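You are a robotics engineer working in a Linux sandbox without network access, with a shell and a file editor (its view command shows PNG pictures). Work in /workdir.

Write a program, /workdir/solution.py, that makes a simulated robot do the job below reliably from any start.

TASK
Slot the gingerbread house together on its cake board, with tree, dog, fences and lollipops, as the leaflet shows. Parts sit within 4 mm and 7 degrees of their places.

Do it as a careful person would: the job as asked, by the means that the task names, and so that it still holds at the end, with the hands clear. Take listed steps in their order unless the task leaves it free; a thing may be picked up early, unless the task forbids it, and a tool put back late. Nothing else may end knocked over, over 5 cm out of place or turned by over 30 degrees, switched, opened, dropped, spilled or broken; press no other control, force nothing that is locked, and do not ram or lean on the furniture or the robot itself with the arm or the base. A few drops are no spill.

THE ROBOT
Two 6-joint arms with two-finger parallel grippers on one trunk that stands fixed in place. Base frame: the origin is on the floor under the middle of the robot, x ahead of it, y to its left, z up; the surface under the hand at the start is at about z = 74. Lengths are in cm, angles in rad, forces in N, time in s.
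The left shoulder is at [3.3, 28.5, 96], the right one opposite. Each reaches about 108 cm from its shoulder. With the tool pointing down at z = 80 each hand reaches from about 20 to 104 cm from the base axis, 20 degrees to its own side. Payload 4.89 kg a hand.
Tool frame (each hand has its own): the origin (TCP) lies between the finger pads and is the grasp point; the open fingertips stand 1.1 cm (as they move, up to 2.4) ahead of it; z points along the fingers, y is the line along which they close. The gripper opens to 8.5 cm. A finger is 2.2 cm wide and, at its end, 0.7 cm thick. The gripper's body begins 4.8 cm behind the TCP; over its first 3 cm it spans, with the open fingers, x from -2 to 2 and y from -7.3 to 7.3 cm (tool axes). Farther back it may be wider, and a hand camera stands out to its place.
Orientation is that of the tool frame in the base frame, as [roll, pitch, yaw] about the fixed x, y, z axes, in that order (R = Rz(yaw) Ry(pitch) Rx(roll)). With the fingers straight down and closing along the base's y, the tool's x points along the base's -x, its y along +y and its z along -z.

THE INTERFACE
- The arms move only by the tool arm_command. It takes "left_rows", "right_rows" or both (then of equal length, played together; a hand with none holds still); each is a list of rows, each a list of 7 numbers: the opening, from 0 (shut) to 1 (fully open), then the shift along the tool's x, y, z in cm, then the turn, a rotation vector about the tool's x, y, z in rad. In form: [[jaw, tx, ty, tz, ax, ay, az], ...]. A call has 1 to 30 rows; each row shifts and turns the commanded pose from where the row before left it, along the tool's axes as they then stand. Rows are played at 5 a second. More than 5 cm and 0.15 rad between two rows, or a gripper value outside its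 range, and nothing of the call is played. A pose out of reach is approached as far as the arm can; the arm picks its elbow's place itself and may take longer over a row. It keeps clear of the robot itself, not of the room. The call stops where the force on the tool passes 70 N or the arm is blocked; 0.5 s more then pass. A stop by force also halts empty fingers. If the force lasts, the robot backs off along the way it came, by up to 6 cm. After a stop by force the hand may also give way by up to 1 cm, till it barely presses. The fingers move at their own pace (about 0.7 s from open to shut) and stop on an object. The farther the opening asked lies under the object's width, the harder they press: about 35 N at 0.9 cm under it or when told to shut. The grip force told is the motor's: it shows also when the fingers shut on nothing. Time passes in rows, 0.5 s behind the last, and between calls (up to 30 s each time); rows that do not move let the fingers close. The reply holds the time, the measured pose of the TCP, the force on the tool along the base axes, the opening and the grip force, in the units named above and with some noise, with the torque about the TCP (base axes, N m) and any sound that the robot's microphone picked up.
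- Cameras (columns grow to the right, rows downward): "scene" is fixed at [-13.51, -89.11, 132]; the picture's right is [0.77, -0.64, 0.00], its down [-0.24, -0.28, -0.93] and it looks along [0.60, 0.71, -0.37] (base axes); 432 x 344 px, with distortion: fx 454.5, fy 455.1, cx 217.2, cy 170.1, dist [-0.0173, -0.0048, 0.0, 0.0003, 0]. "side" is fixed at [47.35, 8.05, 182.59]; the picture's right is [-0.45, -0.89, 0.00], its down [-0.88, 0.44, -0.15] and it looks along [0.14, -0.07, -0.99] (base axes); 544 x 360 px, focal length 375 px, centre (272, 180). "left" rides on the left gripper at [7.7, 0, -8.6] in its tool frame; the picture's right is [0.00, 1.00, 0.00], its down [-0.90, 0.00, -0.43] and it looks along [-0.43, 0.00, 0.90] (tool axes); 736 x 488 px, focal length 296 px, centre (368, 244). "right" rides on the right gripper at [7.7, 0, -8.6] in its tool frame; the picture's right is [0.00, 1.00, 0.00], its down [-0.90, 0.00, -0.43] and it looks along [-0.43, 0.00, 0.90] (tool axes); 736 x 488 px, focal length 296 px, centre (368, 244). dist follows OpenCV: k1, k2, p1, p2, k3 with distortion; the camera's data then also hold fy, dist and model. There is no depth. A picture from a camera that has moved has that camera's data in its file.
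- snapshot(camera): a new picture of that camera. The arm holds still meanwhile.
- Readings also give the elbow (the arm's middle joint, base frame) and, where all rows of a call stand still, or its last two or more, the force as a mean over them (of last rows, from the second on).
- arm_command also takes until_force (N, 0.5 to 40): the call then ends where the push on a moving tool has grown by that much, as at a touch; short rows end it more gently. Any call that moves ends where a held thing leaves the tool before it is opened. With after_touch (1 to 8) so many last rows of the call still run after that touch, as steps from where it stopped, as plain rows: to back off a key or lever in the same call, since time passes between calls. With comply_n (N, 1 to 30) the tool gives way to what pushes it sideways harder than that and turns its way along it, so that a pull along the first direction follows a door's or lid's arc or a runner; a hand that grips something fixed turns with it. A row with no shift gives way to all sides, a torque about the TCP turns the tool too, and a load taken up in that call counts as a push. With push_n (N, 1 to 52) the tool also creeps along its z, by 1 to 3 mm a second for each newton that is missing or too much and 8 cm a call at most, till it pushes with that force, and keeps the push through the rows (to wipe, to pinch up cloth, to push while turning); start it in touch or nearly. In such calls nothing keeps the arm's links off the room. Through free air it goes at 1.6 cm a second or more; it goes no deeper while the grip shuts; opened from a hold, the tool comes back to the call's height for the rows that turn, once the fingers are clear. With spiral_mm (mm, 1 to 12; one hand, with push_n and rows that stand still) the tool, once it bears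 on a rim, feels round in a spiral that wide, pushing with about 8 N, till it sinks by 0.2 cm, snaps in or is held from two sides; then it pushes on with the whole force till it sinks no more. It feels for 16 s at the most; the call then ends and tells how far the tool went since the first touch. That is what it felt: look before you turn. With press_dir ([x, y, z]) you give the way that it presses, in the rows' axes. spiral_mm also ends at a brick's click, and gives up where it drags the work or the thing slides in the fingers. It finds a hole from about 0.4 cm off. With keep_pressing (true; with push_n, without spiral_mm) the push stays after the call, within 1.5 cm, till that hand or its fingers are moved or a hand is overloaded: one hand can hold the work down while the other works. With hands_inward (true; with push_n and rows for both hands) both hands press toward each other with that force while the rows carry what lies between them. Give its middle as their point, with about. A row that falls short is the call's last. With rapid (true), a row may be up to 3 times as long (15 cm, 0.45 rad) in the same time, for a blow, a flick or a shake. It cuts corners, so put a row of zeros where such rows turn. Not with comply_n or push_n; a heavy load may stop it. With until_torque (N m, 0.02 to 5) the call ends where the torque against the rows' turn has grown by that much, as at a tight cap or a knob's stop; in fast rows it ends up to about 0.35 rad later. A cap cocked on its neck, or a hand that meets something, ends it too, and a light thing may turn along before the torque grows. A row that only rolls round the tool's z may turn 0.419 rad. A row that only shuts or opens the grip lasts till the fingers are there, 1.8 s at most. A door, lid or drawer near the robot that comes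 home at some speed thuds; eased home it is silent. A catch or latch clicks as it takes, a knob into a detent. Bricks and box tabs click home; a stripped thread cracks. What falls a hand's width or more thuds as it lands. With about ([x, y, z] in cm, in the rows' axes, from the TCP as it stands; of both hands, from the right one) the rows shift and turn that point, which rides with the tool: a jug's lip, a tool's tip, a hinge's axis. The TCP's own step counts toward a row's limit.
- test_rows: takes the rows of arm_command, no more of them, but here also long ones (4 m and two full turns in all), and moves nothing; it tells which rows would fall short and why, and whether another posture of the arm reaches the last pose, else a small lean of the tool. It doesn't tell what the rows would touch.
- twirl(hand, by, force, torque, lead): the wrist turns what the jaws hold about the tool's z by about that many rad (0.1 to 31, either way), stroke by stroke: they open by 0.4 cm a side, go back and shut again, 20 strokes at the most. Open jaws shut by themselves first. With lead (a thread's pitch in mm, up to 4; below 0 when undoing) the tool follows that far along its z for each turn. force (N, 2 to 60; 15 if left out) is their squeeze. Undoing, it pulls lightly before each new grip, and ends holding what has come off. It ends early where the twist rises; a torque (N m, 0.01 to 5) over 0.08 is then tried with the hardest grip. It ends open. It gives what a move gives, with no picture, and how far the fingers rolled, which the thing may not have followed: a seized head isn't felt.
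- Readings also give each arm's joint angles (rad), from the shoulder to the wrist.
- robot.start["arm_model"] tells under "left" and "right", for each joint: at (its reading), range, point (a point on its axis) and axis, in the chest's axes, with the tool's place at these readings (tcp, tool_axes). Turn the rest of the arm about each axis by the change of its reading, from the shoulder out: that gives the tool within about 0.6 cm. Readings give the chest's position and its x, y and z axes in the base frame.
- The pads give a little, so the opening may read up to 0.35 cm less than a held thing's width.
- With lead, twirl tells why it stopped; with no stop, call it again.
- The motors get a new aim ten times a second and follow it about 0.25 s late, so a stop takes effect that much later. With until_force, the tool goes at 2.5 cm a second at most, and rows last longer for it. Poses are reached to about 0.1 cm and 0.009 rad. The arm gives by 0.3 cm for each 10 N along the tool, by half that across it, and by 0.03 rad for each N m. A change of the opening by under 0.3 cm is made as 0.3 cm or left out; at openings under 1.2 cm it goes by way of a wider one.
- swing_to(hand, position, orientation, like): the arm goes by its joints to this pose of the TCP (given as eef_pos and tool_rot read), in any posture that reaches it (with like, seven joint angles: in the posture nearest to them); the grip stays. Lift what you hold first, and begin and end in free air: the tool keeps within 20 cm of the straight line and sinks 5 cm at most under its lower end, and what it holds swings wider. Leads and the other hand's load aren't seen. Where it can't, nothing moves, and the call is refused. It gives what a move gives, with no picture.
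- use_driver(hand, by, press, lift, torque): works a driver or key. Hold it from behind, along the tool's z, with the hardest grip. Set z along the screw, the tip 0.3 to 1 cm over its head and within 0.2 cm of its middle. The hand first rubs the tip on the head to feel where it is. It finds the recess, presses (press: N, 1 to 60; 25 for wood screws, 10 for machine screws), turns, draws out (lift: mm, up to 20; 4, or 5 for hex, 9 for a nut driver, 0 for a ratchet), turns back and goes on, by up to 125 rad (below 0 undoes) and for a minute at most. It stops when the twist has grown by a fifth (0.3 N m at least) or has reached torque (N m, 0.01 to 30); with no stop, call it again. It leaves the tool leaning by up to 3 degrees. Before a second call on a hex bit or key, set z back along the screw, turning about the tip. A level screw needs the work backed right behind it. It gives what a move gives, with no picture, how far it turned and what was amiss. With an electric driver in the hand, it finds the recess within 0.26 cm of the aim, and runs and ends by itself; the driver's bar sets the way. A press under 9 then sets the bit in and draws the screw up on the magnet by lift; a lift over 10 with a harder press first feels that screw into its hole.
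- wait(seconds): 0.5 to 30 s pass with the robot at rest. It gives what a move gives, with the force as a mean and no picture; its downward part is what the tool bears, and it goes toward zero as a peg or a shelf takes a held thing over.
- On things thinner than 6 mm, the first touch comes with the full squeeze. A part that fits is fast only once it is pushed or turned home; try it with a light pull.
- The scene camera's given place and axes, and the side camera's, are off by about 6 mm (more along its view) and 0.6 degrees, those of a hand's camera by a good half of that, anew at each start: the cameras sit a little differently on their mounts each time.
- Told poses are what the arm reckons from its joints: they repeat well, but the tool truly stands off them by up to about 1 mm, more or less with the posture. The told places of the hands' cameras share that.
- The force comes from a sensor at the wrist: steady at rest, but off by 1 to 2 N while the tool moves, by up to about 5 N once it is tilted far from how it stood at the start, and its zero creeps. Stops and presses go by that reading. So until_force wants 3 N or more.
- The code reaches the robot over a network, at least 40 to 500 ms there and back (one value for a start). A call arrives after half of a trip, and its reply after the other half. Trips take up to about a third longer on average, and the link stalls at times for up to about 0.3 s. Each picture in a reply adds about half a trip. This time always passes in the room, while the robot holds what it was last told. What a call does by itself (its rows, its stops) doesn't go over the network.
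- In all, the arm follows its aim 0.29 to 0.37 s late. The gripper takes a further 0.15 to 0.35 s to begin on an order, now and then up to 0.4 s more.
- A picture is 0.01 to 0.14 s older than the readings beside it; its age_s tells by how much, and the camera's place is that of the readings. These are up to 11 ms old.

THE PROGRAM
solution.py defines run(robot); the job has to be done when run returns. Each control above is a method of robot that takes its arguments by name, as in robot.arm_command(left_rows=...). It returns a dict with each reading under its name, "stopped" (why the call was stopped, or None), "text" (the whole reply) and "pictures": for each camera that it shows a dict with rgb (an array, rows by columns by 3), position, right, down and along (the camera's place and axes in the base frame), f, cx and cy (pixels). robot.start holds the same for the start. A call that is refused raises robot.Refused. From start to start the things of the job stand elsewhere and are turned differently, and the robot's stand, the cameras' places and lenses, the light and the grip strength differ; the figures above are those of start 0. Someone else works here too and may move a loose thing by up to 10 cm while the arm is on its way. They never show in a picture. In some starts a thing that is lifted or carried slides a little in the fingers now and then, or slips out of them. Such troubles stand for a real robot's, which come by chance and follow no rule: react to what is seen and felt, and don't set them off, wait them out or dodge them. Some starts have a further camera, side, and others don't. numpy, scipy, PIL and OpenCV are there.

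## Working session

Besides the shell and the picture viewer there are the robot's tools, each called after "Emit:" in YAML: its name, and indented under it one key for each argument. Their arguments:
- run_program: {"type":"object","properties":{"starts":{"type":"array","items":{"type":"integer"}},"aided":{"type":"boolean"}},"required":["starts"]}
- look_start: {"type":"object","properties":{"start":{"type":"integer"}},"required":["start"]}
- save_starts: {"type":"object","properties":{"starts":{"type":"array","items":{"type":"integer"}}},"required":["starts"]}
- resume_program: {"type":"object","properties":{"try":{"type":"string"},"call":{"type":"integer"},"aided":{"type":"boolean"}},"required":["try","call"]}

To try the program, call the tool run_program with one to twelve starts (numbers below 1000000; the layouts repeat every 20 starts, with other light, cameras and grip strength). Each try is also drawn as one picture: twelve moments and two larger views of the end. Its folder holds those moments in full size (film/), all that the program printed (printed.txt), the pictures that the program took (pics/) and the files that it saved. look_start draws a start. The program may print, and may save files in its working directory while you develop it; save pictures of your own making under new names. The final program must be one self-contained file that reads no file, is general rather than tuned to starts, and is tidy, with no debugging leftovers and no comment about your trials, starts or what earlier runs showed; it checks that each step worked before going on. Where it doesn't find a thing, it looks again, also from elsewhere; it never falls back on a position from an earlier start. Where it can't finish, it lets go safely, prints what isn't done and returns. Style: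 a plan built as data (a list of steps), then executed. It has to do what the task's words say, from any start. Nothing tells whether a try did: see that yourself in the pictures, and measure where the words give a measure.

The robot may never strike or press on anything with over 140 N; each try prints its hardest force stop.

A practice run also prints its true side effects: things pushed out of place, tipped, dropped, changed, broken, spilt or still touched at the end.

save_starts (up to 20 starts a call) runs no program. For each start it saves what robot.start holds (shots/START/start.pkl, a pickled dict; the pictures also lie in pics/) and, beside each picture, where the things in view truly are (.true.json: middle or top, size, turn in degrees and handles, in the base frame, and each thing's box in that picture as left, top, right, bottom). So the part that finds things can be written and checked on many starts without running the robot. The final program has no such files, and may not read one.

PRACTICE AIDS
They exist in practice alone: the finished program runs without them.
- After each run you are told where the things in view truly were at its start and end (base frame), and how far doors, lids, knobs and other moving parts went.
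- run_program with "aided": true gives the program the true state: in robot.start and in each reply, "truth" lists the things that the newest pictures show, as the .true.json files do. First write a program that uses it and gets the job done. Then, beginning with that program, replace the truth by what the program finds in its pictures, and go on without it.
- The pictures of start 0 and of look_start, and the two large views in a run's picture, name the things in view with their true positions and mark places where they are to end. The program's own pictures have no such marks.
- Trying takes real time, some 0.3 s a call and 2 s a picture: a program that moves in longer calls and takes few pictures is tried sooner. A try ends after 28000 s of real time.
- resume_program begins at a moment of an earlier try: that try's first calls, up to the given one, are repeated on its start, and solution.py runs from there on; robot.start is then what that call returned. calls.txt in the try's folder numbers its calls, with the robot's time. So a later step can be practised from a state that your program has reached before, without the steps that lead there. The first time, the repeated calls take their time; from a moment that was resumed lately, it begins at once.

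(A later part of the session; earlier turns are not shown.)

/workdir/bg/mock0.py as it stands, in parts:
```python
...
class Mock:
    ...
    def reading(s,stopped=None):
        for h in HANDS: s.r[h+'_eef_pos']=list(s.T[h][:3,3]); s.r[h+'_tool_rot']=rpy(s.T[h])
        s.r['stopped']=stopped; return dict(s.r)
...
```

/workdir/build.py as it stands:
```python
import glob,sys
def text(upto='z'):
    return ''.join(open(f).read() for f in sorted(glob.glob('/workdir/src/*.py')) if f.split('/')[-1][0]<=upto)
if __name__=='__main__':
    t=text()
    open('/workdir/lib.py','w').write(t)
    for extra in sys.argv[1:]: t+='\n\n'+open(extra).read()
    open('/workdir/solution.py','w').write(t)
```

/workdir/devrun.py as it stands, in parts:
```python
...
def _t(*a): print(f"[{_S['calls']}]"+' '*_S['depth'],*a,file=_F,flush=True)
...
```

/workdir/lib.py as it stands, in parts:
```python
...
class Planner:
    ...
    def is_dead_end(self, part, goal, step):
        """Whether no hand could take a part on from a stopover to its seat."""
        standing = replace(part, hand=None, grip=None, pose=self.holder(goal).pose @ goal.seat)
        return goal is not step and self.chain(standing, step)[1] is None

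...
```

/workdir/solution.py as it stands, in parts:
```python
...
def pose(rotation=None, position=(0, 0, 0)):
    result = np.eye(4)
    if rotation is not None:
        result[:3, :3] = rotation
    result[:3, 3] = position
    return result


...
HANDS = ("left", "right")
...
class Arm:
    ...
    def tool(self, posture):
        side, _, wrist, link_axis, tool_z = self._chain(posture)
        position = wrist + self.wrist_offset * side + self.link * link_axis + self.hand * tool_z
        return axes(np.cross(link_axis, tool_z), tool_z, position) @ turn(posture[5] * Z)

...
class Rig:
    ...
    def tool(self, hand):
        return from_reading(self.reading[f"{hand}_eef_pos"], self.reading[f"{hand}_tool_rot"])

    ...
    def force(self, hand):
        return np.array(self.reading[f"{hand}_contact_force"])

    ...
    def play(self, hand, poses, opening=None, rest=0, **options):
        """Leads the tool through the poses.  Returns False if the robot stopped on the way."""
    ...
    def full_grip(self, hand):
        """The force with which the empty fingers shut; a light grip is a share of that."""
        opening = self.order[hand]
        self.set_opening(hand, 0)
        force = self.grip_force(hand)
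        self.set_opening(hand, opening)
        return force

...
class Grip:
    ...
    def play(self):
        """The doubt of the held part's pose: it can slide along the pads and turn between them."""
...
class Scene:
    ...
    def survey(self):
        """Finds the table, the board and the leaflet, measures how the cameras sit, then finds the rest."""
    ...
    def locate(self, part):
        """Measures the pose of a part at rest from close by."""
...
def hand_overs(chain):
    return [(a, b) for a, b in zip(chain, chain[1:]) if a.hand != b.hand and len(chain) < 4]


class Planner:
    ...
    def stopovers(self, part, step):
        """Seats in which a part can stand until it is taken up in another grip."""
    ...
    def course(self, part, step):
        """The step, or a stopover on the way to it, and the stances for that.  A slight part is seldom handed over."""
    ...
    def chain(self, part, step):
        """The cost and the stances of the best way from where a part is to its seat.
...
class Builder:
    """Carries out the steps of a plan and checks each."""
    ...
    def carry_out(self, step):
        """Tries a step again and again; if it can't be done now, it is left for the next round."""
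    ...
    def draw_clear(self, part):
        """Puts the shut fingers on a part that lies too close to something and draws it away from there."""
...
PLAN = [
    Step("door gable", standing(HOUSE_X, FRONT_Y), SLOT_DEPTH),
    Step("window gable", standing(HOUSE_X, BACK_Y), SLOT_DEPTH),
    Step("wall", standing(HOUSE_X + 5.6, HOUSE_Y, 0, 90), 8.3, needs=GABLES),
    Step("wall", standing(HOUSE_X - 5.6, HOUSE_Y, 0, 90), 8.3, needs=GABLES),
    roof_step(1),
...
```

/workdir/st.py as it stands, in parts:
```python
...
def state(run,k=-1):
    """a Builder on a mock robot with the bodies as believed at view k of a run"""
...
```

```bash
cd /workdir; cat src/g_planner.py; diff -r src_041 src | head -50
```

```text
# ----------------------------------------------------- choosing the grips

HAND_OVER_COST = 5.0
RELAY_COST = 2.0
LIFT = 2.5 * Z
DRAG = 3.0


@dataclass(eq=False)
class Step:
    """A part, its seat on the board, and how far from there and which way it first touches.

    It `needs` some parts in their seats first.  A seat that serves only as a stopover names what it is in.
    """
    part: str
    seat: np.ndarray
    entry: float
    way: tuple = (0, 0, 1)
    needs: tuple = ()
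    stopover: Body = None


@dataclass(eq=False)
class Stance:
    """A hand on a part.  If the part rests at a place, `lift` takes it clear of there."""
    hand: str
    grip: Grip
    cost: float = 0.0
    place: np.ndarray = None
    lift: np.ndarray = None
    crowding: float = None
    opening: float = None

    @property
    def tool(self):
        return self.place @ self.grip.tool


def tightness(room, least):
    """What it costs to work with so little room."""
    return np.inf if room < least else 4 * max(0.6 - room, 0)


def hand_overs(chain):
    return [(a, b) for a, b in zip(chain, chain[1:]) if a.hand != b.hand and len(chain) < 4]


class Planner:
    """Chooses the hands and grips that take a part from where it is to its seat."""

    def __init__(self, scene):
        self.scene, self.rig = scene, scene.rig
        self.failures, self.drawn = [], []

    def stances(self, grips, places, lift, hands=HANDS):
        """The stances within reach, cheapest first.  Those like one that has failed cost more."""
        options = []
        for grip, place in itertools.product(grips, places):
            tool = place @ grip.tool
            for hand in hands if tool[2, 2] < -0.25 else ():
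                strain = self.rig.arms[hand].strain(tool, tool @ BACK, shift(lift) @ tool)
                if strain < np.inf:
                    strain += sum(1.5 for failed in self.failures
                                  if failed.hand == hand and is_near(failed.tool, tool, 3, 0.3))
                    options.append(Stance(hand, grip, grip.cost + strain + 3 * (1 + tool[2, 2]), place, lift))
        return sorted(options, key=lambda stance: stance.cost)

    def crowding(self, part, stance):
        """What it costs that the hand has little room at a stance, on its way there and with the part lifted."""
        if stance.place is not None and stance.crowding is None:
            grip, tool, options = stance.grip, stance.tool, []
            for opening, cost in ((grip.opening, 0), (grip.pinch.width + 0.6, 1.0)):
                sweep = [(between(tool, tool @ BACK, share), opening) for share in (0, 0.4, 1)]
                sweep += [(shift(share * stance.lift) @ tool, grip.pinch.width) for share in (0, 0.4, 1)]
                room = 0.6
                for place, width in sweep:
                    room = min(room, self.rig.hand_room(place, gripper(width), (), [part], 0.6)) if room > 0 else room
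                fits = room > 0 and clearance(gripper(opening), grip.tool, part.solid, np.eye(4), 0.3) > 0.05
                options.append((cost + tightness(room, 0.04) if fits else np.inf, opening))
                if options[0][0] < 1 or room < -0.35:
                    break
            stance.crowding, stance.opening = min(options)
            if stance.crowding < np.inf and not self.rig.has_room(stance.hand, tool):
                stance.crowding = np.inf
        return stance.crowding or 0.0

    def way_out(self, part):
        """The least lift that takes a part at rest clear of what is around it."""
        up = part.pose[:3, 2] if part.pose[2, 2] > 0.75 and part.kind is not STICK_KIND else Z
        for height in (2.5, 4, 6, 9):
            lifted = shift(height * up) @ part.pose
            if all(clearance(part.solid, lifted, body.solid, body.pose, 0.6) > 0.5
                   for body in self.rig.bodies if body.hand is None and body is not part):
                return height * up
        return 4 * up

    def holder(self, step):
        return step.stopover or self.scene.board

    def way_in(self, step):
        return self.holder(step).pose[:3, :3] @ step.way

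    def stopovers(self, part, step):
        """Seats in which a part can stand until it is taken up in another grip."""
        if part.hand is None and part.pose[2, 2] > 0.95:
            return []
        if part.kind.slight:
            garden = self.scene.racks[0]
            return ([replace(step, seat=step.seat @ turn(yaw * DEG * Z), stopover=self.scene.board)
                     for yaw in (90, 50, -50)]
                    + [Step(part.name, shift(*hole, -RACK_DEPTH) @ turn(yaw * DEG * Z), RACK_DEPTH, stopover=garden)
                       for hole in RACK_HOLES for yaw in (0, 90, 45, -45) if self.scene.knows(garden)])
        return [Step(part.name, part.slot, RACK_DEPTH, stopover=part.rack)] if self.scene.knows(part.rack) else []

    def course(self, part, step):
        """The step, or a stopover on the way to it, and the stances for that.  A slight part is seldom handed over."""
        fallback = step, None
        for goal in [step] + self.stopovers(part, step):
            _, chain = self.chain(part, goal)
            if chain and not (part.kind.slight and (hand_overs(chain) or self.is_dead_end(part, goal, step))):
                return goal, chain
            if chain and not fallback[1]:
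                fallback = goal, chain
        return fallback

    def is_dead_end(self, part, goal, step):
        """Whether no hand could take a part on from a stopover to its seat."""
        standing = replace(part, hand=None, grip=None, pose=self.holder(goal).pose @ goal.seat)
        return goal is not step and self.chain(standing, step)[1] is None

    def chain(self, part, step):
        """The cost and the stances of the best way from where a part is to its seat.

        Of two or three stances, the part is handed over where the hand changes.
        Of four, it is laid on the table at the second and taken up at the third.
        """
        grips = part.kind.grips
        if part.hand:
            starts, grips = [Stance(part.hand, part.grip)], [part.grip] + grips
        else:
            starts = self.stances(grips, [part.pose], self.way_out(part))
        seats = [self.holder(step).pose @ step.seat @ twist for twist in part.kind.alike]
        ends = self.stances([grip for grip in grips if grip.firm], seats, (step.entry + 1) * self.way_in(step))
        chains = [(a, b) for a in starts for b in ends if a.hand == b.hand and a.grip is b.grip]
        best = self.cheapest(part, chains, (np.inf, None))
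        if best[0] > HAND_OVER_COST + min((a.cost for a in starts), default=0) + min((b.cost for b in ends), default=0):
            ends = [b for b in ends if b.grip is not part.grip]
            if part.kind.loose:
                best = self.cheapest(part, self.relays(part, starts, ends), best)
            if best[1] is None or not part.kind.loose:
                ends = self.roomy(part, ends, 40)
                starts = self.roomy(part, starts, 3200 // max(len(ends), 1))
                best = self.cheapest(part, [(a, b) for a in starts for b in ends if a.hand != b.hand], best)
            if best[1] is None:
                middles = [grip for grip in part.kind.grips if grip.firm][::len(part.kind.grips) // 100 + 1]
                best = self.cheapest(part, [(a, Stance(other(a.hand), grip, grip.cost), b) for a in starts[:8]
                                            for b in ends[:8] if a.hand == b.hand for grip in middles], best)
        return best

    def roomy(self, part, stances, count):
        """The cheapest stances that have room, so many for each hand."""
        chosen = []
        for stance in stances:
            if sum(s.hand == stance.hand for s in chosen) < count and self.crowding(part, stance) < np.inf:
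                chosen.append(stance)
        return chosen

    def cheapest(self, part, chains, best):
        def least_cost(chain):
            return (sum(stance.cost for stance in chain) + HAND_OVER_COST * len(hand_overs(chain))
                    + RELAY_COST * (len(chain) == 4))

        for chain in sorted(chains, key=least_cost):
            cost = least_cost(chain)
            if cost >= best[0]:
                break
            for stance in chain:
                cost += self.crowding(part, stance) if cost < best[0] else 0
            for a, b in hand_overs(chain):
                cost += grips_clash(a.grip, b.grip) if cost < best[0] else 0
            if cost < best[0] and all(self.meeting(part, a, b) is not None for a, b in hand_overs(chain)):
                best = cost, chain
        return best

    def relays(self, part, starts, ends):
        """Chains that lay the part on a bare spot of the table and take it up again in another grip."""
        def few(stances, up):
            bottom = (part.solid.outline @ up).min()
            return self.roomy(part, [s for s in stances if s.grip.tool[:3, 2] @ up < -0.3 and
                                     (carry(s.grip.tool, gripper(s.grip.pinch.width).skin) @ up).min() > bottom], 10)

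        def legs(stances, place):
            pairs = [(a, b) for a in stances for b in self.stances([a.grip], [place], LIFT, [a.hand])]
            return sorted(pairs, key=lambda pair: pair[0].cost + (pair[0].crowding or 0) + pair[1].cost)[:3]

        spots, chains = self.open_spots(part, 8), []
        for up in sorted(part.kind.lying, key=lambda up: -up @ self.rig.where(part)[2, :3])[:2]:
            firsts, lasts = few(starts, up), few(ends, up)
            for (point, risk), yaw in itertools.product(spots, YAWS[::3]):
                lying = yaw @ inverse(axes(X if abs(up[1]) > 0.5 else Y, up))
                place = arranged(part.solid, lying[None], point * (1, 1, 0))[0]
                takes = legs(lasts, place)
                if takes and self.rig.hand_room(shift(LIFT) @ place, part.solid, (), [part], 1.6) > 1.5:
                    chains += [(a, replace(down, cost=down.cost + risk), taken, b)
                               for a, down in legs(firsts, place) for b, taken in takes]
        return chains

    def meeting(self, part, giver, taker):
        """A pose of the part at which one hand can take it from the other, low over bare table if it may be."""
        rig, grips = self.rig, {giver.hand: giver.grip, taker.hand: taker.grip}
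        left, right = (grips[hand].tool for hand in HANDS)
        middle = axes(right[:3, 2] - left[:3, 2], -(left + right)[:3, 2], (left + right)[:3, 3] / 2)
        options = []
        for (point, risk), height, yaw, lean in itertools.product(self.open_spots(part, 12), (10, 15, 21, 27),
                                                                  (0, 25, -25), (0, -25)):
            place = shift(point + height * Z) @ turn(yaw * DEG * Z) @ turn(lean * DEG * Y) @ inverse(middle)
            strains = [rig.arms[hand].strain(place @ grip.tool, place @ grip.tool @ BACK)
                       for hand, grip in grips.items()]
            options.append((risk + 0.1 * height + sum(strains), place))
        for cost, place in sorted(options, key=lambda option: option[0])[:60]:
            if cost == np.inf:
                break
            postures = {hand: rig.arms[hand].posture(place @ grip.tool) for hand, grip in grips.items()}
            if rig.links_room("left", postures["left"], postures["right"])[0] > ROOM and all(
                    rig.arm_room(hand, postures[hand]) > 2
                    and rig.hand_room(place @ grip.tool, gripper(grip.opening), [(part.solid, inverse(grip.tool))],
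                                      [part], ROOM + 0.5) > ROOM + 0.4 for hand, grip in grips.items()):
                return place
        return None

    def pulls(self, part):
        """Ways to draw a part into the open: how it lies under the fingers, where they press, the shift, their lean.

        A part that has come to rest on its edge is drawn across it, so that it falls flat.
        A lollipop whose head is out of reach is drawn along by its stem.
        """
        def room(way):
            return min(clearance(part.solid, shift(way + 0.3 * Z) @ part.pose, body.solid, body.pose)
                       for body in self.rig.bodies if body.hand is None and body is not part)

        ways = [DRAG * heading(angle) for angle in range(0, 360, 20)]
        ways = [way for way in ways
                if room(way / 3) > min(room(0 * way), 1) - 0.1 and self.scene.inland(part.middle + way) > 5]
        ways.sort(key=lambda way: 0.1 * np.linalg.norm((part.middle + way)[:2] - (52, 0))
                  - room(way) - 0.3 * abs(way @ part.pose[:3, 1]))
        if part.solid is ROOF and part.pose[2, 2] < -0.7:
            return self.rockings(part, ways)
        heights = carry(part.pose, part.solid.outline)[:, 2]
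        if np.ptp(heights) > 4 or heights.min() > TABLE + BOARD_TOP + 1:
            return []
        top, pulls = carry(part.pose, part.solid.shown[0].filling.mean(0)), []
        for leans in ((0, 20), (40, 55)):
            pulls += [(part.pose, top + ahead * unit(way), way, lean)
                      for way in ways[:6] for ahead, lean in ((0, leans[0]), (0.6, leans[0]), (0.6, leans[1]))]
            pulls += [(part.pose, carry(part.pose, up * Z), -DRAG * unit(part.pose[:3, 2] * (1, 1, 0)), lean)
                      for up in (1.5, 0.6) for lean in leans if part.kind.slight]
        return pulls

    def rockings(self, panel, ways):
        """Pulls for a roof panel that lies on its knob: the side that is pressed goes down and the other one up.

        Those come first after which a hand has room to take the raised edge.
        """
        def is_hemmed_in(option):
            way, place = option
            floors = [self.scene.floor_under(knob + run * way) for run in (0, 1.3)]
            return floors[0] != floors[1] or not self.roomy(
                panel, self.stances(panel.kind.grips, [shift(way) @ place], LIFT), 1)

        knob, low = carry(panel.pose, KNOB_MIDDLE), -2.6 * np.copysign(1, panel.pose[2, 0]) * X
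        options = itertools.product(ways, (panel.pose, about(knob, np.pi * Z) @ panel.pose))
        return [(place, carry(place, low), way, lean)
                for way, place in sorted(options, key=is_hemmed_in) for lean in (0, 20)]

    def drag(self, part):
        """A pull not tried yet: the hand, its pose on top of the part, the shift and where the part will lie."""
        rig, fingers = self.rig, gripper(0)
        for (lie, point, way, lean), yaw in itertools.product(self.pulls(part), YAWS[::3]):
            if any(np.linalg.norm(point - was) < 0.3 and way @ went > 0.9 * DRAG ** 2 for was, went in self.drawn):
                continue
            tool = shift(point + 8 * Z) @ turn(lean * DEG * unit(np.cross(Z, way))) @ yaw @ DOWN
            tool = shift(-(carry(tool, fingertip(0) * Z) - tool[:3, 3]) * (1, 1, 0)) @ tool
            for _ in range(6):
                tool = shift(-clearance(fingers, tool, part.solid, lie) * Z) @ tool
            sweep = [shift(share * way - 0.2 * Z) @ tool for share in (0, 0.5, 1)] + [tool @ BACK]
            if all(rig.hand_room(place, fingers, (), [part], 0.3) > 0.12 for place in sweep):
                for hand in sorted(HANDS, key=lambda hand: rig.arms[hand].strain(*sweep)):
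                    if rig.arms[hand].strain(*sweep) < 1.5 and rig.has_room(hand, tool):
                        self.drawn.append((point, way))
                        return hand, tool, way, shift(way) @ lie
        return None

    def showplace(self, part, stance):
        """A pose of the hand, leaning as at the stance, that holds a part over bare table for the other hand to see."""
        rig, spots, options = self.rig, self.open_spots(part, 12), []
        for (point, risk), height, yaw in itertools.product(spots, (11, 16, 22), range(-90, 91, 30)):
            tool = shift(point + height * Z) @ turn(yaw * DEG * Z) @ pose(stance.tool[:3, :3])
            cost = risk + 0.1 * height + abs(yaw) / 90 + abs(point[1]) / 20 + rig.arms[stance.hand].strain(tool)
            if cost < np.inf:
                options.append((cost, tool))
        for _, tool in sorted(options, key=lambda option: option[0]):
            if (rig.hand_room(tool, gripper(stance.opening), rig.load(stance.hand), (), ROOM + 0.5) > ROOM + 0.4
                    and rig.has_room(stance.hand, tool)):
                return tool
        return shift(stance.lift) @ stance.tool

    def open_spots(self, part, count):
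        """Points of the table, well apart, each with a measure of how near it is to other things or to the edge."""
        points = np.array([(x, y, TABLE) for x in range(36, 91, 3) for y in range(-45, 46, 3)], float)
        room = np.min([body.solid.distance(carry(inverse(body.pose), points + 0.5 * Z), 12).clip(0, 12)
                       for body in self.rig.bodies if body.hand is None and body is not part], 0)
        risks = 0.2 * (12 - room) + 0.4 * np.array([max(10 - self.scene.inland(point), 0) for point in points])
        spots = []
        for k in np.argsort(risks + 0.03 * np.linalg.norm(points[:, :2] - (52, 0), axis=1)):
            if len(spots) < count and all(np.linalg.norm(points[k] - point) > 7 for point, _ in spots):
                spots.append((points[k], risks[k]))
        return spots


@functools.lru_cache(None)
def grips_clash(first, second):
    """What it costs to have one hand at each of two grips of a part."""
    if not -0.8 < first.tool[:3, 2] @ second.tool[:3, 2] < 0.6:
        return np.inf
    room = min(clearance(gripper(first.opening), first.tool @ a, gripper(second.opening), second.tool @ b, 0.7)
               for a, b in ((np.eye(4), np.eye(4)), (BACK, np.eye(4)), (np.eye(4), BACK)))
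    return tightness(room, 0.25)
diff -r src_041/b_models.py src/b_models.py
34a35,36
> KNOB_MIDDLE = 1.6 * Z
> OVERTURNED = about(THICK / 2 * Z, np.pi * Y)
58c60
<     rings = [centred(0, 0, 17, 20)] + [centred(0, y, 15.1, 0.82) for y in rows] + [circle(*h, 0.35, 12) for h in holes]
---
>     rings = [centred(0, 0, 17, 20)] + [centred(0, y, 15.1, 0.82) for y in rows] + [circle(*h, 0.38, 12) for h in holes]
63a66
> RACK_HOLES = [(-4.0, 8.2), (4.0, 8.2)]
65c68
< GARDEN_RACK = rack(GARDEN_ROWS, [(-4, 8), (4, 8)])
---
> GARDEN_RACK = rack(GARDEN_ROWS, RACK_HOLES)
diff -r src_041/c_vision.py src/c_vision.py
117a118,123
>     def tone_at(self, points, tone, bodies=()):
>         """How well the picture shows a tone at those of the points that the bodies and the grippers leave in sight."""
>         run, _ = self.cast(points - self.camera[:3, 3], [*bodies, *self.grippers()])
>         pixels = self.project(points)
>         return likeness(sample(self.shade, pixels[None]), tone)[0, (run > 0.99) & self.framed(pixels)]
> 
diff -r src_041/e_kit.py src/e_kit.py
125,126c125,127
<     + [grip for x, y in ((3.2, 0), (-3.2, 0), (0, 5.6), (0, -5.6))
<        for grip in pad_grips((x, y, THICK / 2), -unit(np.array([x, y, 0])), 4.0, (0, 30), Z)],
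---
>     + [grip for side in (1, -1) for grip in pad_grips((0, side * 5.6, THICK / 2), -side * Y, 4.0, (0, 30), Z)]
>     + [grip for side in (1, -1) for y in (0, 2, -2)
>        for grip in pad_grips((side * 3.2, y, THICK / 2), -side * X, 4.0 + abs(y) / 2, (0, 17, 34, 50), Z)],
diff -r src_041/f_scene.py src/f_scene.py
125a126,135
>     def tell_faces_apart(self, views, panel):
>         """A roof panel has the same outline from both sides, but only one of them has the knob."""
>         others, vote = [body for body in self.rig.bodies if body is not panel], 0
>         for view, (sign, place) in itertools.product(views, ((1, panel.pose), (-1, panel.pose @ OVERTURNED))):
>             if unit(view.camera[:3, 3] - place[:3, 3]) @ place[:3, 2] > 0.35:
>                 spots = carry(place, KNOB_MIDDLE + 0.3 * np.vstack([np.eye(3), -np.eye(3)]))
>                 vote += sign * (0.5 - view.tone_at(spots, "biscuit", others)).sum()
>         if vote < 0:
>             panel.pose = panel.pose @ OVERTURNED
> 
154a165,166
>             if body.solid is ROOF:
>                 self.tell_faces_apart(views, body)
225,230c237
<             seen = []
<             for view in views:
<                 points = carry(gable.pose, spots)
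<                 run, _ = view.cast(points - view.camera[:3, 3], self.rig.bodies + view.grippers())
```

```bash
cd /workdir; for s in 81 82 83 84 85 87 88 90 99; do echo "== $s"; cat runs/043_start$s/printed.txt; done; cat exp16.py; cat mkres2.py; sed -n 1,60p src/d_motion.py
```

```text
== 81
The gingerbread house is finished.
== 82
red lollipop: no grip had room to take the red lollipop to its seat
red lollipop: the red lollipop has missed its hole
The gingerbread house is finished.
== 83
The gingerbread house is finished.
== 84
door gable: the door gable hasn't gone home
red lollipop: no grip had room to take the red lollipop to its seat
The gingerbread house is finished.
== 85
The gingerbread house is finished.
== 87
The gingerbread house is finished.
== 88
roof panel: no grip had room to take the roof panel to its seat
red lollipop: the red lollipop can't be made out in the fingers
The gingerbread house is finished.
== 90
red lollipop: the red lollipop has missed its hole
The gingerbread house is finished.
== 99
The gingerbread house is finished.
class _Stop(BaseException): pass
def _upside(b,x,y,yaw):
    P=shift(x,y,0)@turn(yaw*DEG*Z)@turn(25.5*DEG*Y)@turn(np.pi*X)
    return shift((b.scene.floor_under(P[:3,3])-carry(P,ROOF.prisms[0].edges(.4)[:,:3])[:,2].min())*Z)@P
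def _place(b,roof,P):
    step=Step('roof panel',inverse(b.scene.board.pose)@P,1.5)
    for _ in range(5):
        _,c=b.planner.chain(roof,step); _t('TEST chain',*map(_desc,c or ()))
        if c[0].hand!=c[1].hand: b.hand_over(roof,*c[:2]); continue
        if b.lay_down(roof,c[1]): return
def _rock(b,roof):
    b.scene.locate(roof); lie=about(carry(roof.pose,KNOB_MIDDLE),np.pi*Z)@roof.pose
    b.planner.pulls=lambda p:[(lie,carry(lie,-2.6*np.copysign(1,lie[2,0])*X),.2*X,0)]
    b.draw_clear(roof); del b.planner.pulls
def _go(b):
    roof=[p for p in b.scene.parts if p.hand][0]
    b.rig.line('left',shift(2.5*Z)@b.rig.aim['left'],.6,rest=2)
    for k,(x,y,yaw,rock) in enumerate(TRIALS):
        _t('TEST',k); print('TEST',k)
        try:
            _place(b,roof,_upside(b,x,y,yaw))
            if rock: _rock(b,roof)
        except Trouble as e: print('set-up',e); b.recover(e)
        b.scene.forget(roof); _t('TEST recover',k)
        def stop(*a): raise _Stop
        if k<len(TRIALS)-1: b.set_in=stop
        try: b.carry_out(PLAN[5])
        except _Stop: del b.set_in; print('ready to set in')
        if not roof.hand: break
TRIALS=[(61.9,10.5,-90,1),(48,33,-70,1)]
"""resume solution for 043_start89 after the third drop"""
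import sys
from build import text
open('lib.py','w').write(text())
from un import *
b,view,T,roof=s89(); sc=b.scene; ls=lambda x: x.tolist() if isinstance(x,np.ndarray) else x
roof.pose=inverse(from_reading([46.3,39.32,77.27],[3.141,-0.003,1.843]))@roof.pose; roof.hand='left'
cams={h:dict(mount=ls(m.pose),nominal=ls(b.rig.nominal[h]),gains=ls(m.gains),f=view(409 if h=='left' else 412).focal) for h,m in b.rig.mounts.items()}
state=dict(cams=cams,bodies=[(k,x.name,ls(x.pose),x.hand,sc.knows(x)) for k,x in enumerate([sc.board,sc.leaflet]+sc.racks+sc.parts)],arm_model=b.rig.robot.start['arm_model'],strength=23.7)
t=text()+'\n\n'+open('devrun.py').read()+'\nimport json\n_STATE=json.loads(%r)\n'%json.dumps(state,default=ls)+open('devres.py').read()
for e in sys.argv[1:]: t+='\n\n'+open(e).read()
open('solution.py','w').write(t)


# ----------------------------------------------------------------- motion

HANDS = ("left", "right")
DOWN = pose(np.diag([-1.0, 1.0, -1.0]))
DETOURS = 400
ROOM = 2.2
ARM_MARGIN = 2.0


class Trouble(Exception):
    """A step didn't work out."""


def other(hand):
    return HANDS[hand == "left"]


def from_reading(position, angles):
    roll, pitch, yaw = angles
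    return shift(position) @ turn(yaw * Z) @ turn(pitch * Y) @ turn(roll * X)


class Arm:
    """The kinematics of one arm, elbow up.

    A posture is: pan, the upper arm's lean, the elbow's bend, the lean of the
    wrist's link, the tool's angle to the shoulder's axis, and the tool's roll.
    """

    def __init__(self, model, chest):
        base, shoulder, _, elbow, wrist, knuckle, flange = np.array(model["point"]) + chest
        tool_z = np.array(model["axis"][6]) * np.sign(np.array(model["axis"][6]) @ (model["tcp"] + chest - flange))
        side = unit(np.array(model["axis"][1]))
        self.base = base
        self.upper_offset, self.fore_offset, self.wrist_offset = (np.array([shoulder, elbow, knuckle]) - base) @ side
        self.upper = np.linalg.norm(np.cross(elbow - shoulder, side))
        self.fore = np.linalg.norm(np.cross(wrist - elbow, side))
        self.link = np.linalg.norm(np.cross(flange - knuckle, tool_z))
        self.hand = (model["tcp"] + chest - knuckle) @ tool_z
        self.ranges = np.array(model["range"])

    def posture(self, tool, strict=True):
        """The posture for a tool pose; None where that is out of reach or too near a limit."""
        tool_z = tool[:3, 2]
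        centre = tool[:3, 3] - self.hand * tool_z - self.base
        pan = np.arctan2(centre[1], centre[0]) - np.arcsin(np.clip(self.wrist_offset / np.hypot(*centre[:2]), -1, 1))
        out, side = np.array([np.cos(pan), np.sin(pan), 0]), np.array([-np.sin(pan), np.cos(pan), 0])
        link_axis = unit(np.cross(tool_z, side))
        radial, height = (centre - self.link * link_axis) @ out, centre[2] - self.link * link_axis[2]
        cosine = (radial ** 2 + height ** 2 - self.upper ** 2 - self.fore ** 2) / (2 * self.upper * self.fore)
        bend = np.arccos(np.clip(cosine, -1, 1))
        lean = np.arctan2(radial, height) - np.arctan2(self.fore * np.sin(bend), self.upper + self.fore * np.cos(bend))
        roll = np.arctan2(np.cross(link_axis, -tool[:3, 0]) @ tool_z, -link_axis @ tool[:3, 0])
        result = np.array([pan, lean, bend, np.arctan2(link_axis @ out, link_axis[2]), np.arccos(tool_z @ side), roll])
        return result if not strict or self.allows(result) else None

    def allows(self, posture):
        _, lean, bend, link_lean, tool_angle, roll = posture
```

```bash
cd /workdir; sed -n 60,424p src/d_motion.py
```

```text
        _, lean, bend, link_lean, tool_angle, roll = posture
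        wrist = lean + bend + np.pi / 2 - link_lean
        return (0.3 < bend < self.ranges[3][1] - 0.25 and -0.6 < lean < self.ranges[1][1] - 0.2
                and 0.1 < wrist < 3.4 and np.sin(tool_angle) > 0.4 and abs(roll) < self.ranges[6][1] - 0.1)

    def strain(self, *tools):
        """How awkward the worst of these tool poses is for the arm; infinite if one is out of reach."""
        postures = [self.posture(tool) for tool in tools]
        if any(posture is None for posture in postures):
            return np.inf
        return max(3 * max(0.6 - bend, 0) + 3 * max(0.75 - np.sin(tool_angle), 0) + 0.1 * abs(roll)
                   + max(abs(roll) - 2.4, 0) for _, _, bend, _, tool_angle, roll in postures)

    def detours(self, first, last, passable, tries):
        """Grows random branches from both ends of a move and yields ways that join them."""
        random, trees = np.random.default_rng(0), ([[first]], [[last]])
        for side in itertools.islice(itertools.cycle((0, 1)), tries):
            branch = trees[side][random.integers(len(trees[side]))]
            posture = branch[-1] + random.normal(size=6) * (0.12, 0.15, 0.2, 0.15, 0.15, 0.3)
            if self.allows(posture) and passable(branch[-1], posture):
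                trees[side].append(branch + [posture])
                for far in (trees[1 - side][0], trees[1 - side][-1]):
                    if passable(posture, far[-1]):
                        yield (branch + [posture] + far[::-1])[::1 - 2 * side]

    def _chain(self, posture):
        pan, lean, bend, link_lean, tool_angle, _ = posture
        out, side = np.array([np.cos(pan), np.sin(pan), 0]), np.array([-np.sin(pan), np.cos(pan), 0])
        upper, fore, link_axis = (np.sin(a) * out + np.cos(a) * Z for a in (lean, lean + bend, link_lean))
        elbow = self.base + self.upper * upper
        tool_z = np.cos(tool_angle) * side + np.sin(tool_angle) * np.cross(side, link_axis)
        return side, elbow, elbow + self.fore * fore, link_axis, tool_z

    def tool(self, posture):
        side, _, wrist, link_axis, tool_z = self._chain(posture)
        position = wrist + self.wrist_offset * side + self.link * link_axis + self.hand * tool_z
        return axes(np.cross(link_axis, tool_z), tool_z, position) @ turn(posture[5] * Z)

    def balls(self, posture):
        """Balls that cover the arm up to the gripper, as rows of centre and radius."""
        side, elbow, wrist, link_axis, tool_z = self._chain(posture)
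        knuckle = wrist + self.wrist_offset * side
        centre = knuckle + self.link * link_axis
        inward = np.sign(self.wrist_offset) * side
        rods = [(self.base + self.upper_offset * side, elbow + self.upper_offset * side, 7.0, 6),
                (elbow + self.fore_offset * side, wrist + self.fore_offset * side, 5.2, 9),
                (wrist - 2 * inward, knuckle, 4.8, 4), (knuckle - 2 * link_axis, centre, 4.8, 4),
                (centre - 2 * tool_z, centre + 9 * tool_z, 4.6, 4)]
        return np.vstack([np.c_[np.linspace(a, b, count), np.full(count, radius)] for a, b, radius, count in rods])


class Rig:
    """The robot and what it knows of the things around it."""

    def __init__(self, robot):
        self.robot = robot
        self.reading = robot.start
        chest = np.array(robot.start["chest position"])
        self.arms = {hand: Arm(robot.start["arm_model"][hand], chest) for hand in HANDS}
        self.aim = {hand: self.tool(hand) for hand in HANDS}
        self.order = {hand: min(self.opening(hand), FULL_OPENING) for hand in HANDS}
        self.nominal = {hand: inverse(self.tool(hand)) @ self._camera(robot.start["pictures"][hand]) for hand in HANDS}
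        self.mounts = {hand: Mount(self.nominal[hand]) for hand in HANDS}
        self.bodies = []
        self.floor = TABLE
        self.slipped = dict.fromkeys(HANDS, False)

    # readings

    def tool(self, hand):
        return from_reading(self.reading[f"{hand}_eef_pos"], self.reading[f"{hand}_tool_rot"])

    def opening(self, hand):
        return self.reading[f"{hand}_grip_width"]

    def force(self, hand):
        return np.array(self.reading[f"{hand}_contact_force"])

    def grip_force(self, hand):
        return self.reading[f"{hand}_grasp_force"]

    def where(self, body):
        return body.pose if body.hand is None else self.tool(body.hand) @ body.pose

    def held(self, hand):
        return [body for body in self.bodies if body.hand == hand]

    @staticmethod
    def _camera(picture):
        return axes(picture["down"], picture["along"], picture["position"])

    def view(self, hand, picture=None):
        picture = picture or self.robot.snapshot(camera=hand)["pictures"][hand]
        return self.view_from(hand, self._camera(picture) @ inverse(self.nominal[hand]), self.opening(hand), picture)

    def view_from(self, hand, tool, opening, picture=None):
        """The view from this tool pose; without a picture it serves to tell what would be in sight."""
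        tools = {other(hand): self.tool(other(hand)), hand: tool}
        openings = {other(hand): self.opening(other(hand)), hand: opening}
        openings = {name: width + 0.2 * bool(self.held(name)) for name, width in openings.items()}
        return View(hand, picture or self.robot.start["pictures"][hand], tools, openings, self.mounts[hand])

    # commands

    def play(self, hand, poses, opening=None, rest=0, **options):
        """Leads the tool through the poses.  Returns False if the robot stopped on the way."""
        if opening is not None:
            self.order[hand] = float(np.clip(opening, 0, FULL_OPENING))
        jaw, rows, last = self.order[hand] / FULL_OPENING, [], self.aim[hand]
        for target in poses:
            distance, angle = gap(last, target)
            count = int(max(distance / 4.5, angle / 0.14)) + 1
            for goal in [between(last, target, (k + 1) / count) for k in range(count)]:
                rows.append([jaw, *map(float, to_step(inverse(last) @ goal))])
                last = goal
        rows += [[jaw, 0, 0, 0, 0, 0, 0]] * rest
        for first in range(0, len(rows), 30):
            self.reading = self.robot.arm_command(**{f"{hand}_rows": rows[first:first + 30]}, **options)
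            if self.reading["stopped"]:
                self.slipped[hand] |= "left the tool" in self.reading["stopped"]
                break
        distance, angle = gap(last, self.tool(hand))
        arrived = not self.reading["stopped"] and distance < 0.6 and angle < 0.05
        self.aim[hand] = last if arrived and "push_n" not in options and "comply_n" not in options else self.tool(hand)
        return arrived

    def line(self, hand, goal, step=3.0, **options):
        """Moves the tool straight to a pose, by so many cm a row."""
        start = self.aim[hand]
        count = int(gap(start, goal)[0] / step) + 1
        return self.play(hand, [between(start, goal, (k + 1) / count) for k in range(count)], **options)

    def set_opening(self, hand, opening):
        self.slipped[hand] = False
        return self.play(hand, [], opening, rest=5)

    def full_grip(self, hand):
        """The force with which the empty fingers shut; a light grip is a share of that."""
        opening = self.order[hand]
        self.set_opening(hand, 0)
        force = self.grip_force(hand)
        self.set_opening(hand, opening)
        return force

    def home_in(self, hand, goal, way, points):
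        """Comes to a pose against `way`, again with a correction while points that ride with the tool miss their line.

        Returns the pose that has to be ordered for it.
        """
        order = goal
        for _ in range(4):
            self.line(hand, shift(0.5 * way) @ order, 1.0)
            self.line(hand, order, 0.25, rest=4)
            miss = carry(self.tool(hand), points) - carry(goal, points)
            if np.linalg.norm(np.cross(miss, way), axis=1).max() < 0.03:
                break
            if np.linalg.norm(np.cross(miss - miss.mean(0), way), axis=1).max() < 0.025:
                order = shift(-0.7 * miss.mean(0)) @ order
            else:
                order = order @ between(np.eye(4), inverse(self.tool(hand)) @ goal, 0.8)
        return self.aim[hand]

    # clearances

    def hand_room(self, tool, shape, load=(), ignore=(), within=2.0):
        """The least gap between the things at rest and a gripper of this shape at this pose, with its load."""
        movers = [(shape, tool)] + [(solid, tool @ offset) for solid, offset in load]
        room = min(within, min(carry(place, solid.skin)[:, 2].min() for solid, place in movers) - self.floor)
        for body in self.bodies:
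            if body.hand is None and body not in ignore:
                for solid, place in movers:
                    room = min(room, clearance(solid, place, body.solid, body.pose, max(room, 0.01)))
        return room

    def _balls(self, hand, posture, load):
        """Balls that cover an arm's links, and balls that cover its gripper and its load."""
        tool = self.arms[hand].tool(posture)
        fingers = np.array([[0, 0, -11, 4.6], [0, 3.5, -6, 3.2], [0, -3.5, -6, 3.2], [0, 3, -0.5, 2.8],
                            [0, -3, -0.5, 2.8], [8.4, 0, -10.2, 3.3], [-4, 0, -10.2, 3.0]])
        extra = [np.r_[carry(tool @ offset, solid.middle), solid.radius] for solid, offset in load]
        return self.arms[hand].balls(posture), np.vstack([np.c_[carry(tool, fingers[:, :3]), fingers[:, 3]], *extra])

    def load(self, hand):
        return [(body.solid, body.pose) for body in self.held(hand)]

    def arm_room(self, hand, posture):
        """The least gap between the arm's links and the things at rest."""
        balls = self.arms[hand].balls(posture)[6:]
        room = (balls[:, 2] - balls[:, 3]).min() - self.floor
        for body in self.bodies:
            local = carry(inverse(body.pose), balls[:, :3])
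            if body.hand is None and np.linalg.norm(local - body.solid.middle, axis=1).min() < body.solid.radius + 9:
                room = min(room, (body.solid.distance(local, 9) - balls[:, 3]).min())
        return room

    def links_room(self, hand, posture, opposite):
        """The least gaps between the two arms: where a link is concerned, and roughly between the hands."""
        def room(a, b):
            return (np.linalg.norm(a[:, None, :3] - b[:, :3], axis=2) - a[:, 3:] - b[:, 3]).min()

        links, end = self._balls(hand, posture, self.load(hand))
        far_links, far_end = self._balls(other(hand), opposite, self.load(other(hand)))
        for balls in (links, far_links):
            balls[:15, 3] += ARM_MARGIN
        return min(room(links, far_links), room(links, far_end), room(end, far_links)), room(end, far_end)

    def arms_room(self, hand, posture, shape):
        """The least gap between this arm and the other one as it stands, with their loads."""
        name = other(hand)
        links, hands = self.links_room(hand, posture, self.arms[name].posture(self.tool(name), False))
        if hands < 3:
            tool = self.arms[hand].tool(posture)
            mine = [(shape, np.eye(4))] + self.load(hand)
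            theirs = [(gripper(self.opening(name)), np.eye(4))] + self.load(name)
            hands = min(clearance(a, tool @ a_pose, b, self.tool(name) @ b_pose)
                        for a, a_pose in mine for b, b_pose in theirs)
        return min(links, hands)

    def is_clear(self, hand, posture, shape, room=ROOM):
        tool = self.arms[hand].tool(posture)
        return (self.arms_room(hand, posture, shape) > room and self.arm_room(hand, posture) > min(room, 1.5)
                and self.hand_room(tool, shape, self.load(hand), within=max(room, 0) + 0.1) > room)

    # paths

    def escape(self, hand, tool, opening, shape, ways):
        """The nearest pose on a straight, clear line from this one where a gripper of that shape has room all round."""
        arm, slim = self.arms[hand], gripper(opening)
        inward = unit((arm.base - tool[:3, 3]) * (1, 1, 0))
        least = min(self.hand_room(tool, slim, self.load(hand)), 0.6) - 0.3
        back = -tool[:3, 2]
        first = (Z, back) if self.held(hand) else (back, Z)
        for way in (*ways, *first, unit(Z + 0.5 * inward), unit(Z + 2 * inward)):
            for run in range(21):
                posture = arm.posture(shift(run * way) @ tool, run > 0)
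                if posture is None or run and not self.is_clear(hand, posture, slim, least):
                    break
                if self.is_clear(hand, posture, shape):
                    return shift(run * way) @ tool
        return None

    def _stretch(self, hand, first, last):
        arm = self.arms[hand]
        distance, _ = gap(arm.tool(first), arm.tool(last))
        change = np.abs(last - first)
        count = int(max(distance / 2.5, np.linalg.norm([change[0] + change[5], change[3], change[4]]) / 0.1)) + 1
        return [first + (last - first) * (k + 1) / count for k in range(count)]

    def route(self, hand, goal, opening, ways=(), tries=0):
        """Tool poses through free air from near the hand to near the goal, or None; so many detours may be tried."""
        arm, shape = self.arms[hand], gripper(opening, filled=not self.held(hand))
        start = self.escape(hand, self.aim[hand], self.opening(hand),
                            gripper(max(opening, self.opening(hand)), filled=not self.held(hand)), ways)
        end = None if start is None else self.escape(hand, goal, opening, shape, ways)
        if end is None:
            return None
        first, last = arm.posture(start, False), arm.posture(end, False)

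        def through(stops):
            return [posture for a, b in zip(stops, stops[1:]) if np.abs(a - b).max() > 1e-3
                    for posture in self._stretch(hand, a, b)]

        def passable(*stops):
            postures = through(stops)
            return all(arm.tool(postures[k])[0, 3] > 25 and self.is_clear(hand, postures[k], shape, ROOM - 0.2)
                       for k in sorted(range(len(postures)), key=lambda k: (k % 4, k)))

        def raised(tool, height):
            for back in (0, 4, 10, 18):
                toward = unit((arm.base - tool[:3, 3]) * (1, 1, 0))
                posture = arm.posture(shift(max(height - tool[2, 3], 0) * Z + back * toward) @ tool)
                if posture is not None:
                    return posture

        low, home = min(start[2, 3], end[2, 3]), arm.posture(self.home(hand))
        plans = [[first, last]]
        plans += [[first, raised(start, low + rise), raised(end, low + rise), last] for rise in (3, 6, 10, 15, 21, 28)]
        plans += [[first, raised(start, height), home, raised(end, height), last] for height in (low + 6, 104, 112)]
        for stops in itertools.chain(plans, arm.detours(first, last, passable, tries)):
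            if all(stop is not None for stop in stops) and passable(*stops):
                return [start] + [arm.tool(posture) for posture in through(stops)[:-1]] + [end]
        return None

    def follow(self, hand, path, goal, opening=None):
        """Goes straight to a route's first pose, sets the fingers, takes the route and goes straight on to the goal."""
        if gap(self.aim[hand], path[0])[0] > 0.1 and not self.line(hand, path[0], 1.5):
            return False
        if gap(path[-1], goal)[0] < 0.1:
            arrived = self.play(hand, path, opening, rest=4)
        else:
            arrived = self.play(hand, path, opening, rest=1) and self.line(hand, goal, 1.5, rest=4)
        self.true_up(hand)
        return arrived

    def true_up(self, hand):
        """The pose summed up from the rows drifts off the robot's own; at rest it is drawn to the reading."""
        drift = to_step(inverse(self.aim[hand]) @ self.tool(hand))
        self.aim[hand] = self.aim[hand] @ from_step(drift * np.repeat([0.8, 0.2], 3))

    def home(self, hand):
        return shift(44, 40 if hand == "left" else -40, 104) @ DOWN

    def berth(self, hand):
        """Where a hand waits so that the other can reach across."""
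        return shift(40, 58 if hand == "left" else -58, 106) @ DOWN

    def travel(self, hand, goal, opening=None, ways=()):
        """Takes the hand to a pose; the other arm, if it is empty, makes way where it has to.

        Close to things it moves in straight lines, along one of the `ways` if it may be.
        """
        name, width = other(hand), opening or self.opening(hand)
        posture = self.arms[hand].posture(goal)
        if posture is None:
            raise Trouble(f"the {hand} hand can't reach where it has to go")
        free = self.held(name) or self.arms_room(hand, posture, gripper(width)) > ROOM
        path = self.route(hand, goal, width, ways) if free else None
        arrived = path and self.follow(hand, path, goal, opening)
        if not arrived and not (path and self.reading["stopped"]):
            if not self.held(name):
                self.park(name)
            path = self.route(hand, goal, width, ways, DETOURS)
            if path is None:
                raise Trouble(f"the {hand} hand finds no clear way")
            arrived = self.follow(hand, path, goal, opening)
        if not arrived:
            raise Trouble(f"the {hand} hand didn't get there: {self.reading['stopped'] or 'it fell short'}")

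    def park(self, hand):
        if max(gap(self.aim[hand], self.berth(hand))) < 0.01:
            return True
        path = self.route(hand, self.berth(hand), self.opening(hand), tries=DETOURS)
        return bool(path) and self.follow(hand, path, self.berth(hand))

    def has_room(self, hand, tool):
        """Whether the arm's links clear the things at rest and the other arm in its berth."""
        posture, name = self.arms[hand].posture(tool), other(hand)
        return self.arm_room(hand, posture) > 1 and min(
            self.links_room(hand, posture, self.arms[name].posture(self.berth(name)))) > ROOM + 1

    def make_way(self, hand, tools, opening):
        """Parks the other arm if this one would come too near it at one of the tool poses."""
        postures = [self.arms[hand].posture(tool, False) for tool in tools]
        room = min(self.arms_room(hand, posture, gripper(opening)) for posture in postures)
        if room < 2 and not self.park(other(hand)):
            raise Trouble(f"the {other(hand)} arm can't make way")

    @contextlib.contextmanager
    def keeping_high(self):
        """Keeps the hands above anything that may stand on the table unseen."""
        for hand in HANDS:
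            if self.tool(hand)[2, 3] < 100:
                self.park(hand)
        self.floor = TABLE + 16
        try:
            yield
        finally:
            self.floor = TABLE

    def viewpoint(self, hand, target, distance, azimuth, dip, roll=0.0):
        """The tool pose whose camera looks at the target toward this azimuth, dipping so far under the level."""
        along = np.array([np.cos(azimuth) * np.cos(dip), np.sin(azimuth) * np.cos(dip), -np.sin(dip)])
        right = np.array([-np.sin(azimuth), np.cos(azimuth), 0])
        camera = axes(np.cross(along, right), along, target - distance * along) @ turn(roll * Z) @ turn(-0.15 * X)
        return camera @ inverse(self.nominal[hand])
```

```bash
cd /workdir; grep -n -A14 "draw_clear" runs/047_start89/trace.txt | cut -c1-420 | head -90
```

```text
37:[53] draw_clear roof panel
38-[59] TEST recover 0
39-[59] carry_out roof panel t=1098 cpu=7
40-[59]  locate roof panel
41-[59]   hunt roof panel
42-[72]    has_moved cake board
43-[72]     fit [13, 14, 15, 16] cake board 812/1144=0.71 [-0.02 -0.01 0. ][ 0. -0. -0.]
44-[72]     -> False
45-[72]    has_moved garden rack
46-[72]     fit [13, 14, 15, 16] garden rack 342/427=0.80 [-0.03 -0.  0. ][ 0. -0. -0.]
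47-[72]     -> False
48-[72]    has_moved house rack
49-[72]     fit [13, 14, 15, 16] house rack 1123/1240=0.91 [0.  0.01 0.01][ 0. -0. -0.]
50-[72]     -> False
51-[72]    find_part roof panel
--
62:[77]  draw_clear roof panel
63-[83]  recover
64-[83]  locate roof panel
65-[88]   fit [19, 20] roof panel 11/230=0.05 [-0.01 0.04 0.4 ][-2.7 0.6 -2.9]
66-[88]   hunt roof panel
67-[99]    has_moved cake board
68-[99]     fit [21, 22, 23, 24] cake board 748/811=0.92 [ 0.  -0.02 -0. ][-0. 0. -0.]
69-[99]     -> False
70-[99]    has_moved garden rack
71-[99]     fit [21, 22, 23, 24] garden rack 223/267=0.84 [ 0.02 -0.03 0. ][-0. 0. -0.]
72-[99]     -> False
73-[99]    has_moved house rack
74-[99]     fit [21, 22, 23, 24] house rack 1045/1186=0.88 [ 0.01 -0.02 0. ][ 0. -0. -0.]
75-[99]     -> False
76-[99]    find_part roof panel
--
140:[157] draw_clear roof panel
141-[160]  cmd left {'until_force': 4} pos [46.7  36.55 78.56] F [1.2 0.6 1.1] w 0.0 | stopped in row 11 (left hand): the force on the tool changed | 
142-[163] TEST recover 1
143-[163] carry_out roof panel t=1452 cpu=32
144-[163]  locate roof panel
145-[163]   hunt roof panel
146-[176]    has_moved cake board
147-[176]     fit [41, 42, 43, 44] cake board 864/887=0.97 [-0.03 -0.05 -0. ][ 0. -0. -0.]
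148-[176]     -> False
149-[176]    has_moved garden rack
150-[176]     fit [41, 42, 43, 44] garden rack 61/90=0.68 [-0.02 -0.04 -0. ][ 0.  0. -0.1]
151-[176]     -> False
152-[176]    has_moved house rack
153-[176]     fit [41, 42, 43, 44] house rack 1178/1286=0.92 [ 0.  -0.04 0.01][ 0. -0. 0.]
154-[176]     -> False
```

```bash
cd /workdir; cat > exp17.py <<'EOF'
_olddrawn=Builder.draw_clear
def _drawn(s,part):
    rig=s.rig; play=rig.play
    def spy(h,poses,*a,**k):
        r=play(h,poses,*a,**k); T=rig.tool(h)
        _t('  play',r,k,T[:3,3],'lean %.0f'%np.degrees(np.arccos(-T[2,2].clip(-1,1))),rig.force(h),[l for l in rig.reading['text'].split('\n') if 'push' in l or 'press' in l][:1]); return r
    rig.play=spy; _t('before',part.middle)
    try: return _olddrawn(s,part)
    finally: del rig.play; _t('expected',part.middle)
Builder.draw_clear=_drawn
def _build(b):
    b.strength={hand:b.rig.full_grip(hand) for hand in HANDS}
    b.scene.survey(); sc,pl=b.scene,b.planner
    for part in [p for p in sc.parts if p.name=='roof panel']:
        sc.locate(part)
        if abs(part.pose[2,2])>.9:
            _t('TEST roof'); b.draw_clear(part); sc.locate(part)
    red=[p for p in sc.parts if p.name=='red lollipop'][0]
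    sc.locate(red)
    if red.pose[2,2]<.5:
        old=pl.pulls
        for lean in (55,):
            _t('TEST lean',lean)
            pl.pulls=lambda p:[x for x in old(p) if x[3]==lean]
            b.draw_clear(red); sc.locate(red)
        del pl.pulls
    _t('TEST stopover'); course=pl.course; state=dict(done=False)
    def forced(part,step):
        if part is red and not state['done']:
            if part.hand is None and part.pose[2,2]>.95: state['done']=True
            else:
                for goal in pl.stopovers(part,step):
                    if goal.stopover is not sc.board:
                        _,c=pl.chain(part,goal)
                        if c and not hand_overs(c) and not pl.is_dead_end(part,goal,step):
                            _t('forced',*map(_desc,c)); return goal,c
        return course(part,step)
    pl.course=forced
    b.carry_out(PLAN[12])
Builder.build=_build
EOF
python3 build.py devrun.py exp17.py && python3 -c "import ast;ast.parse(open('solution.py').read())"
```

```text
(no output)
```

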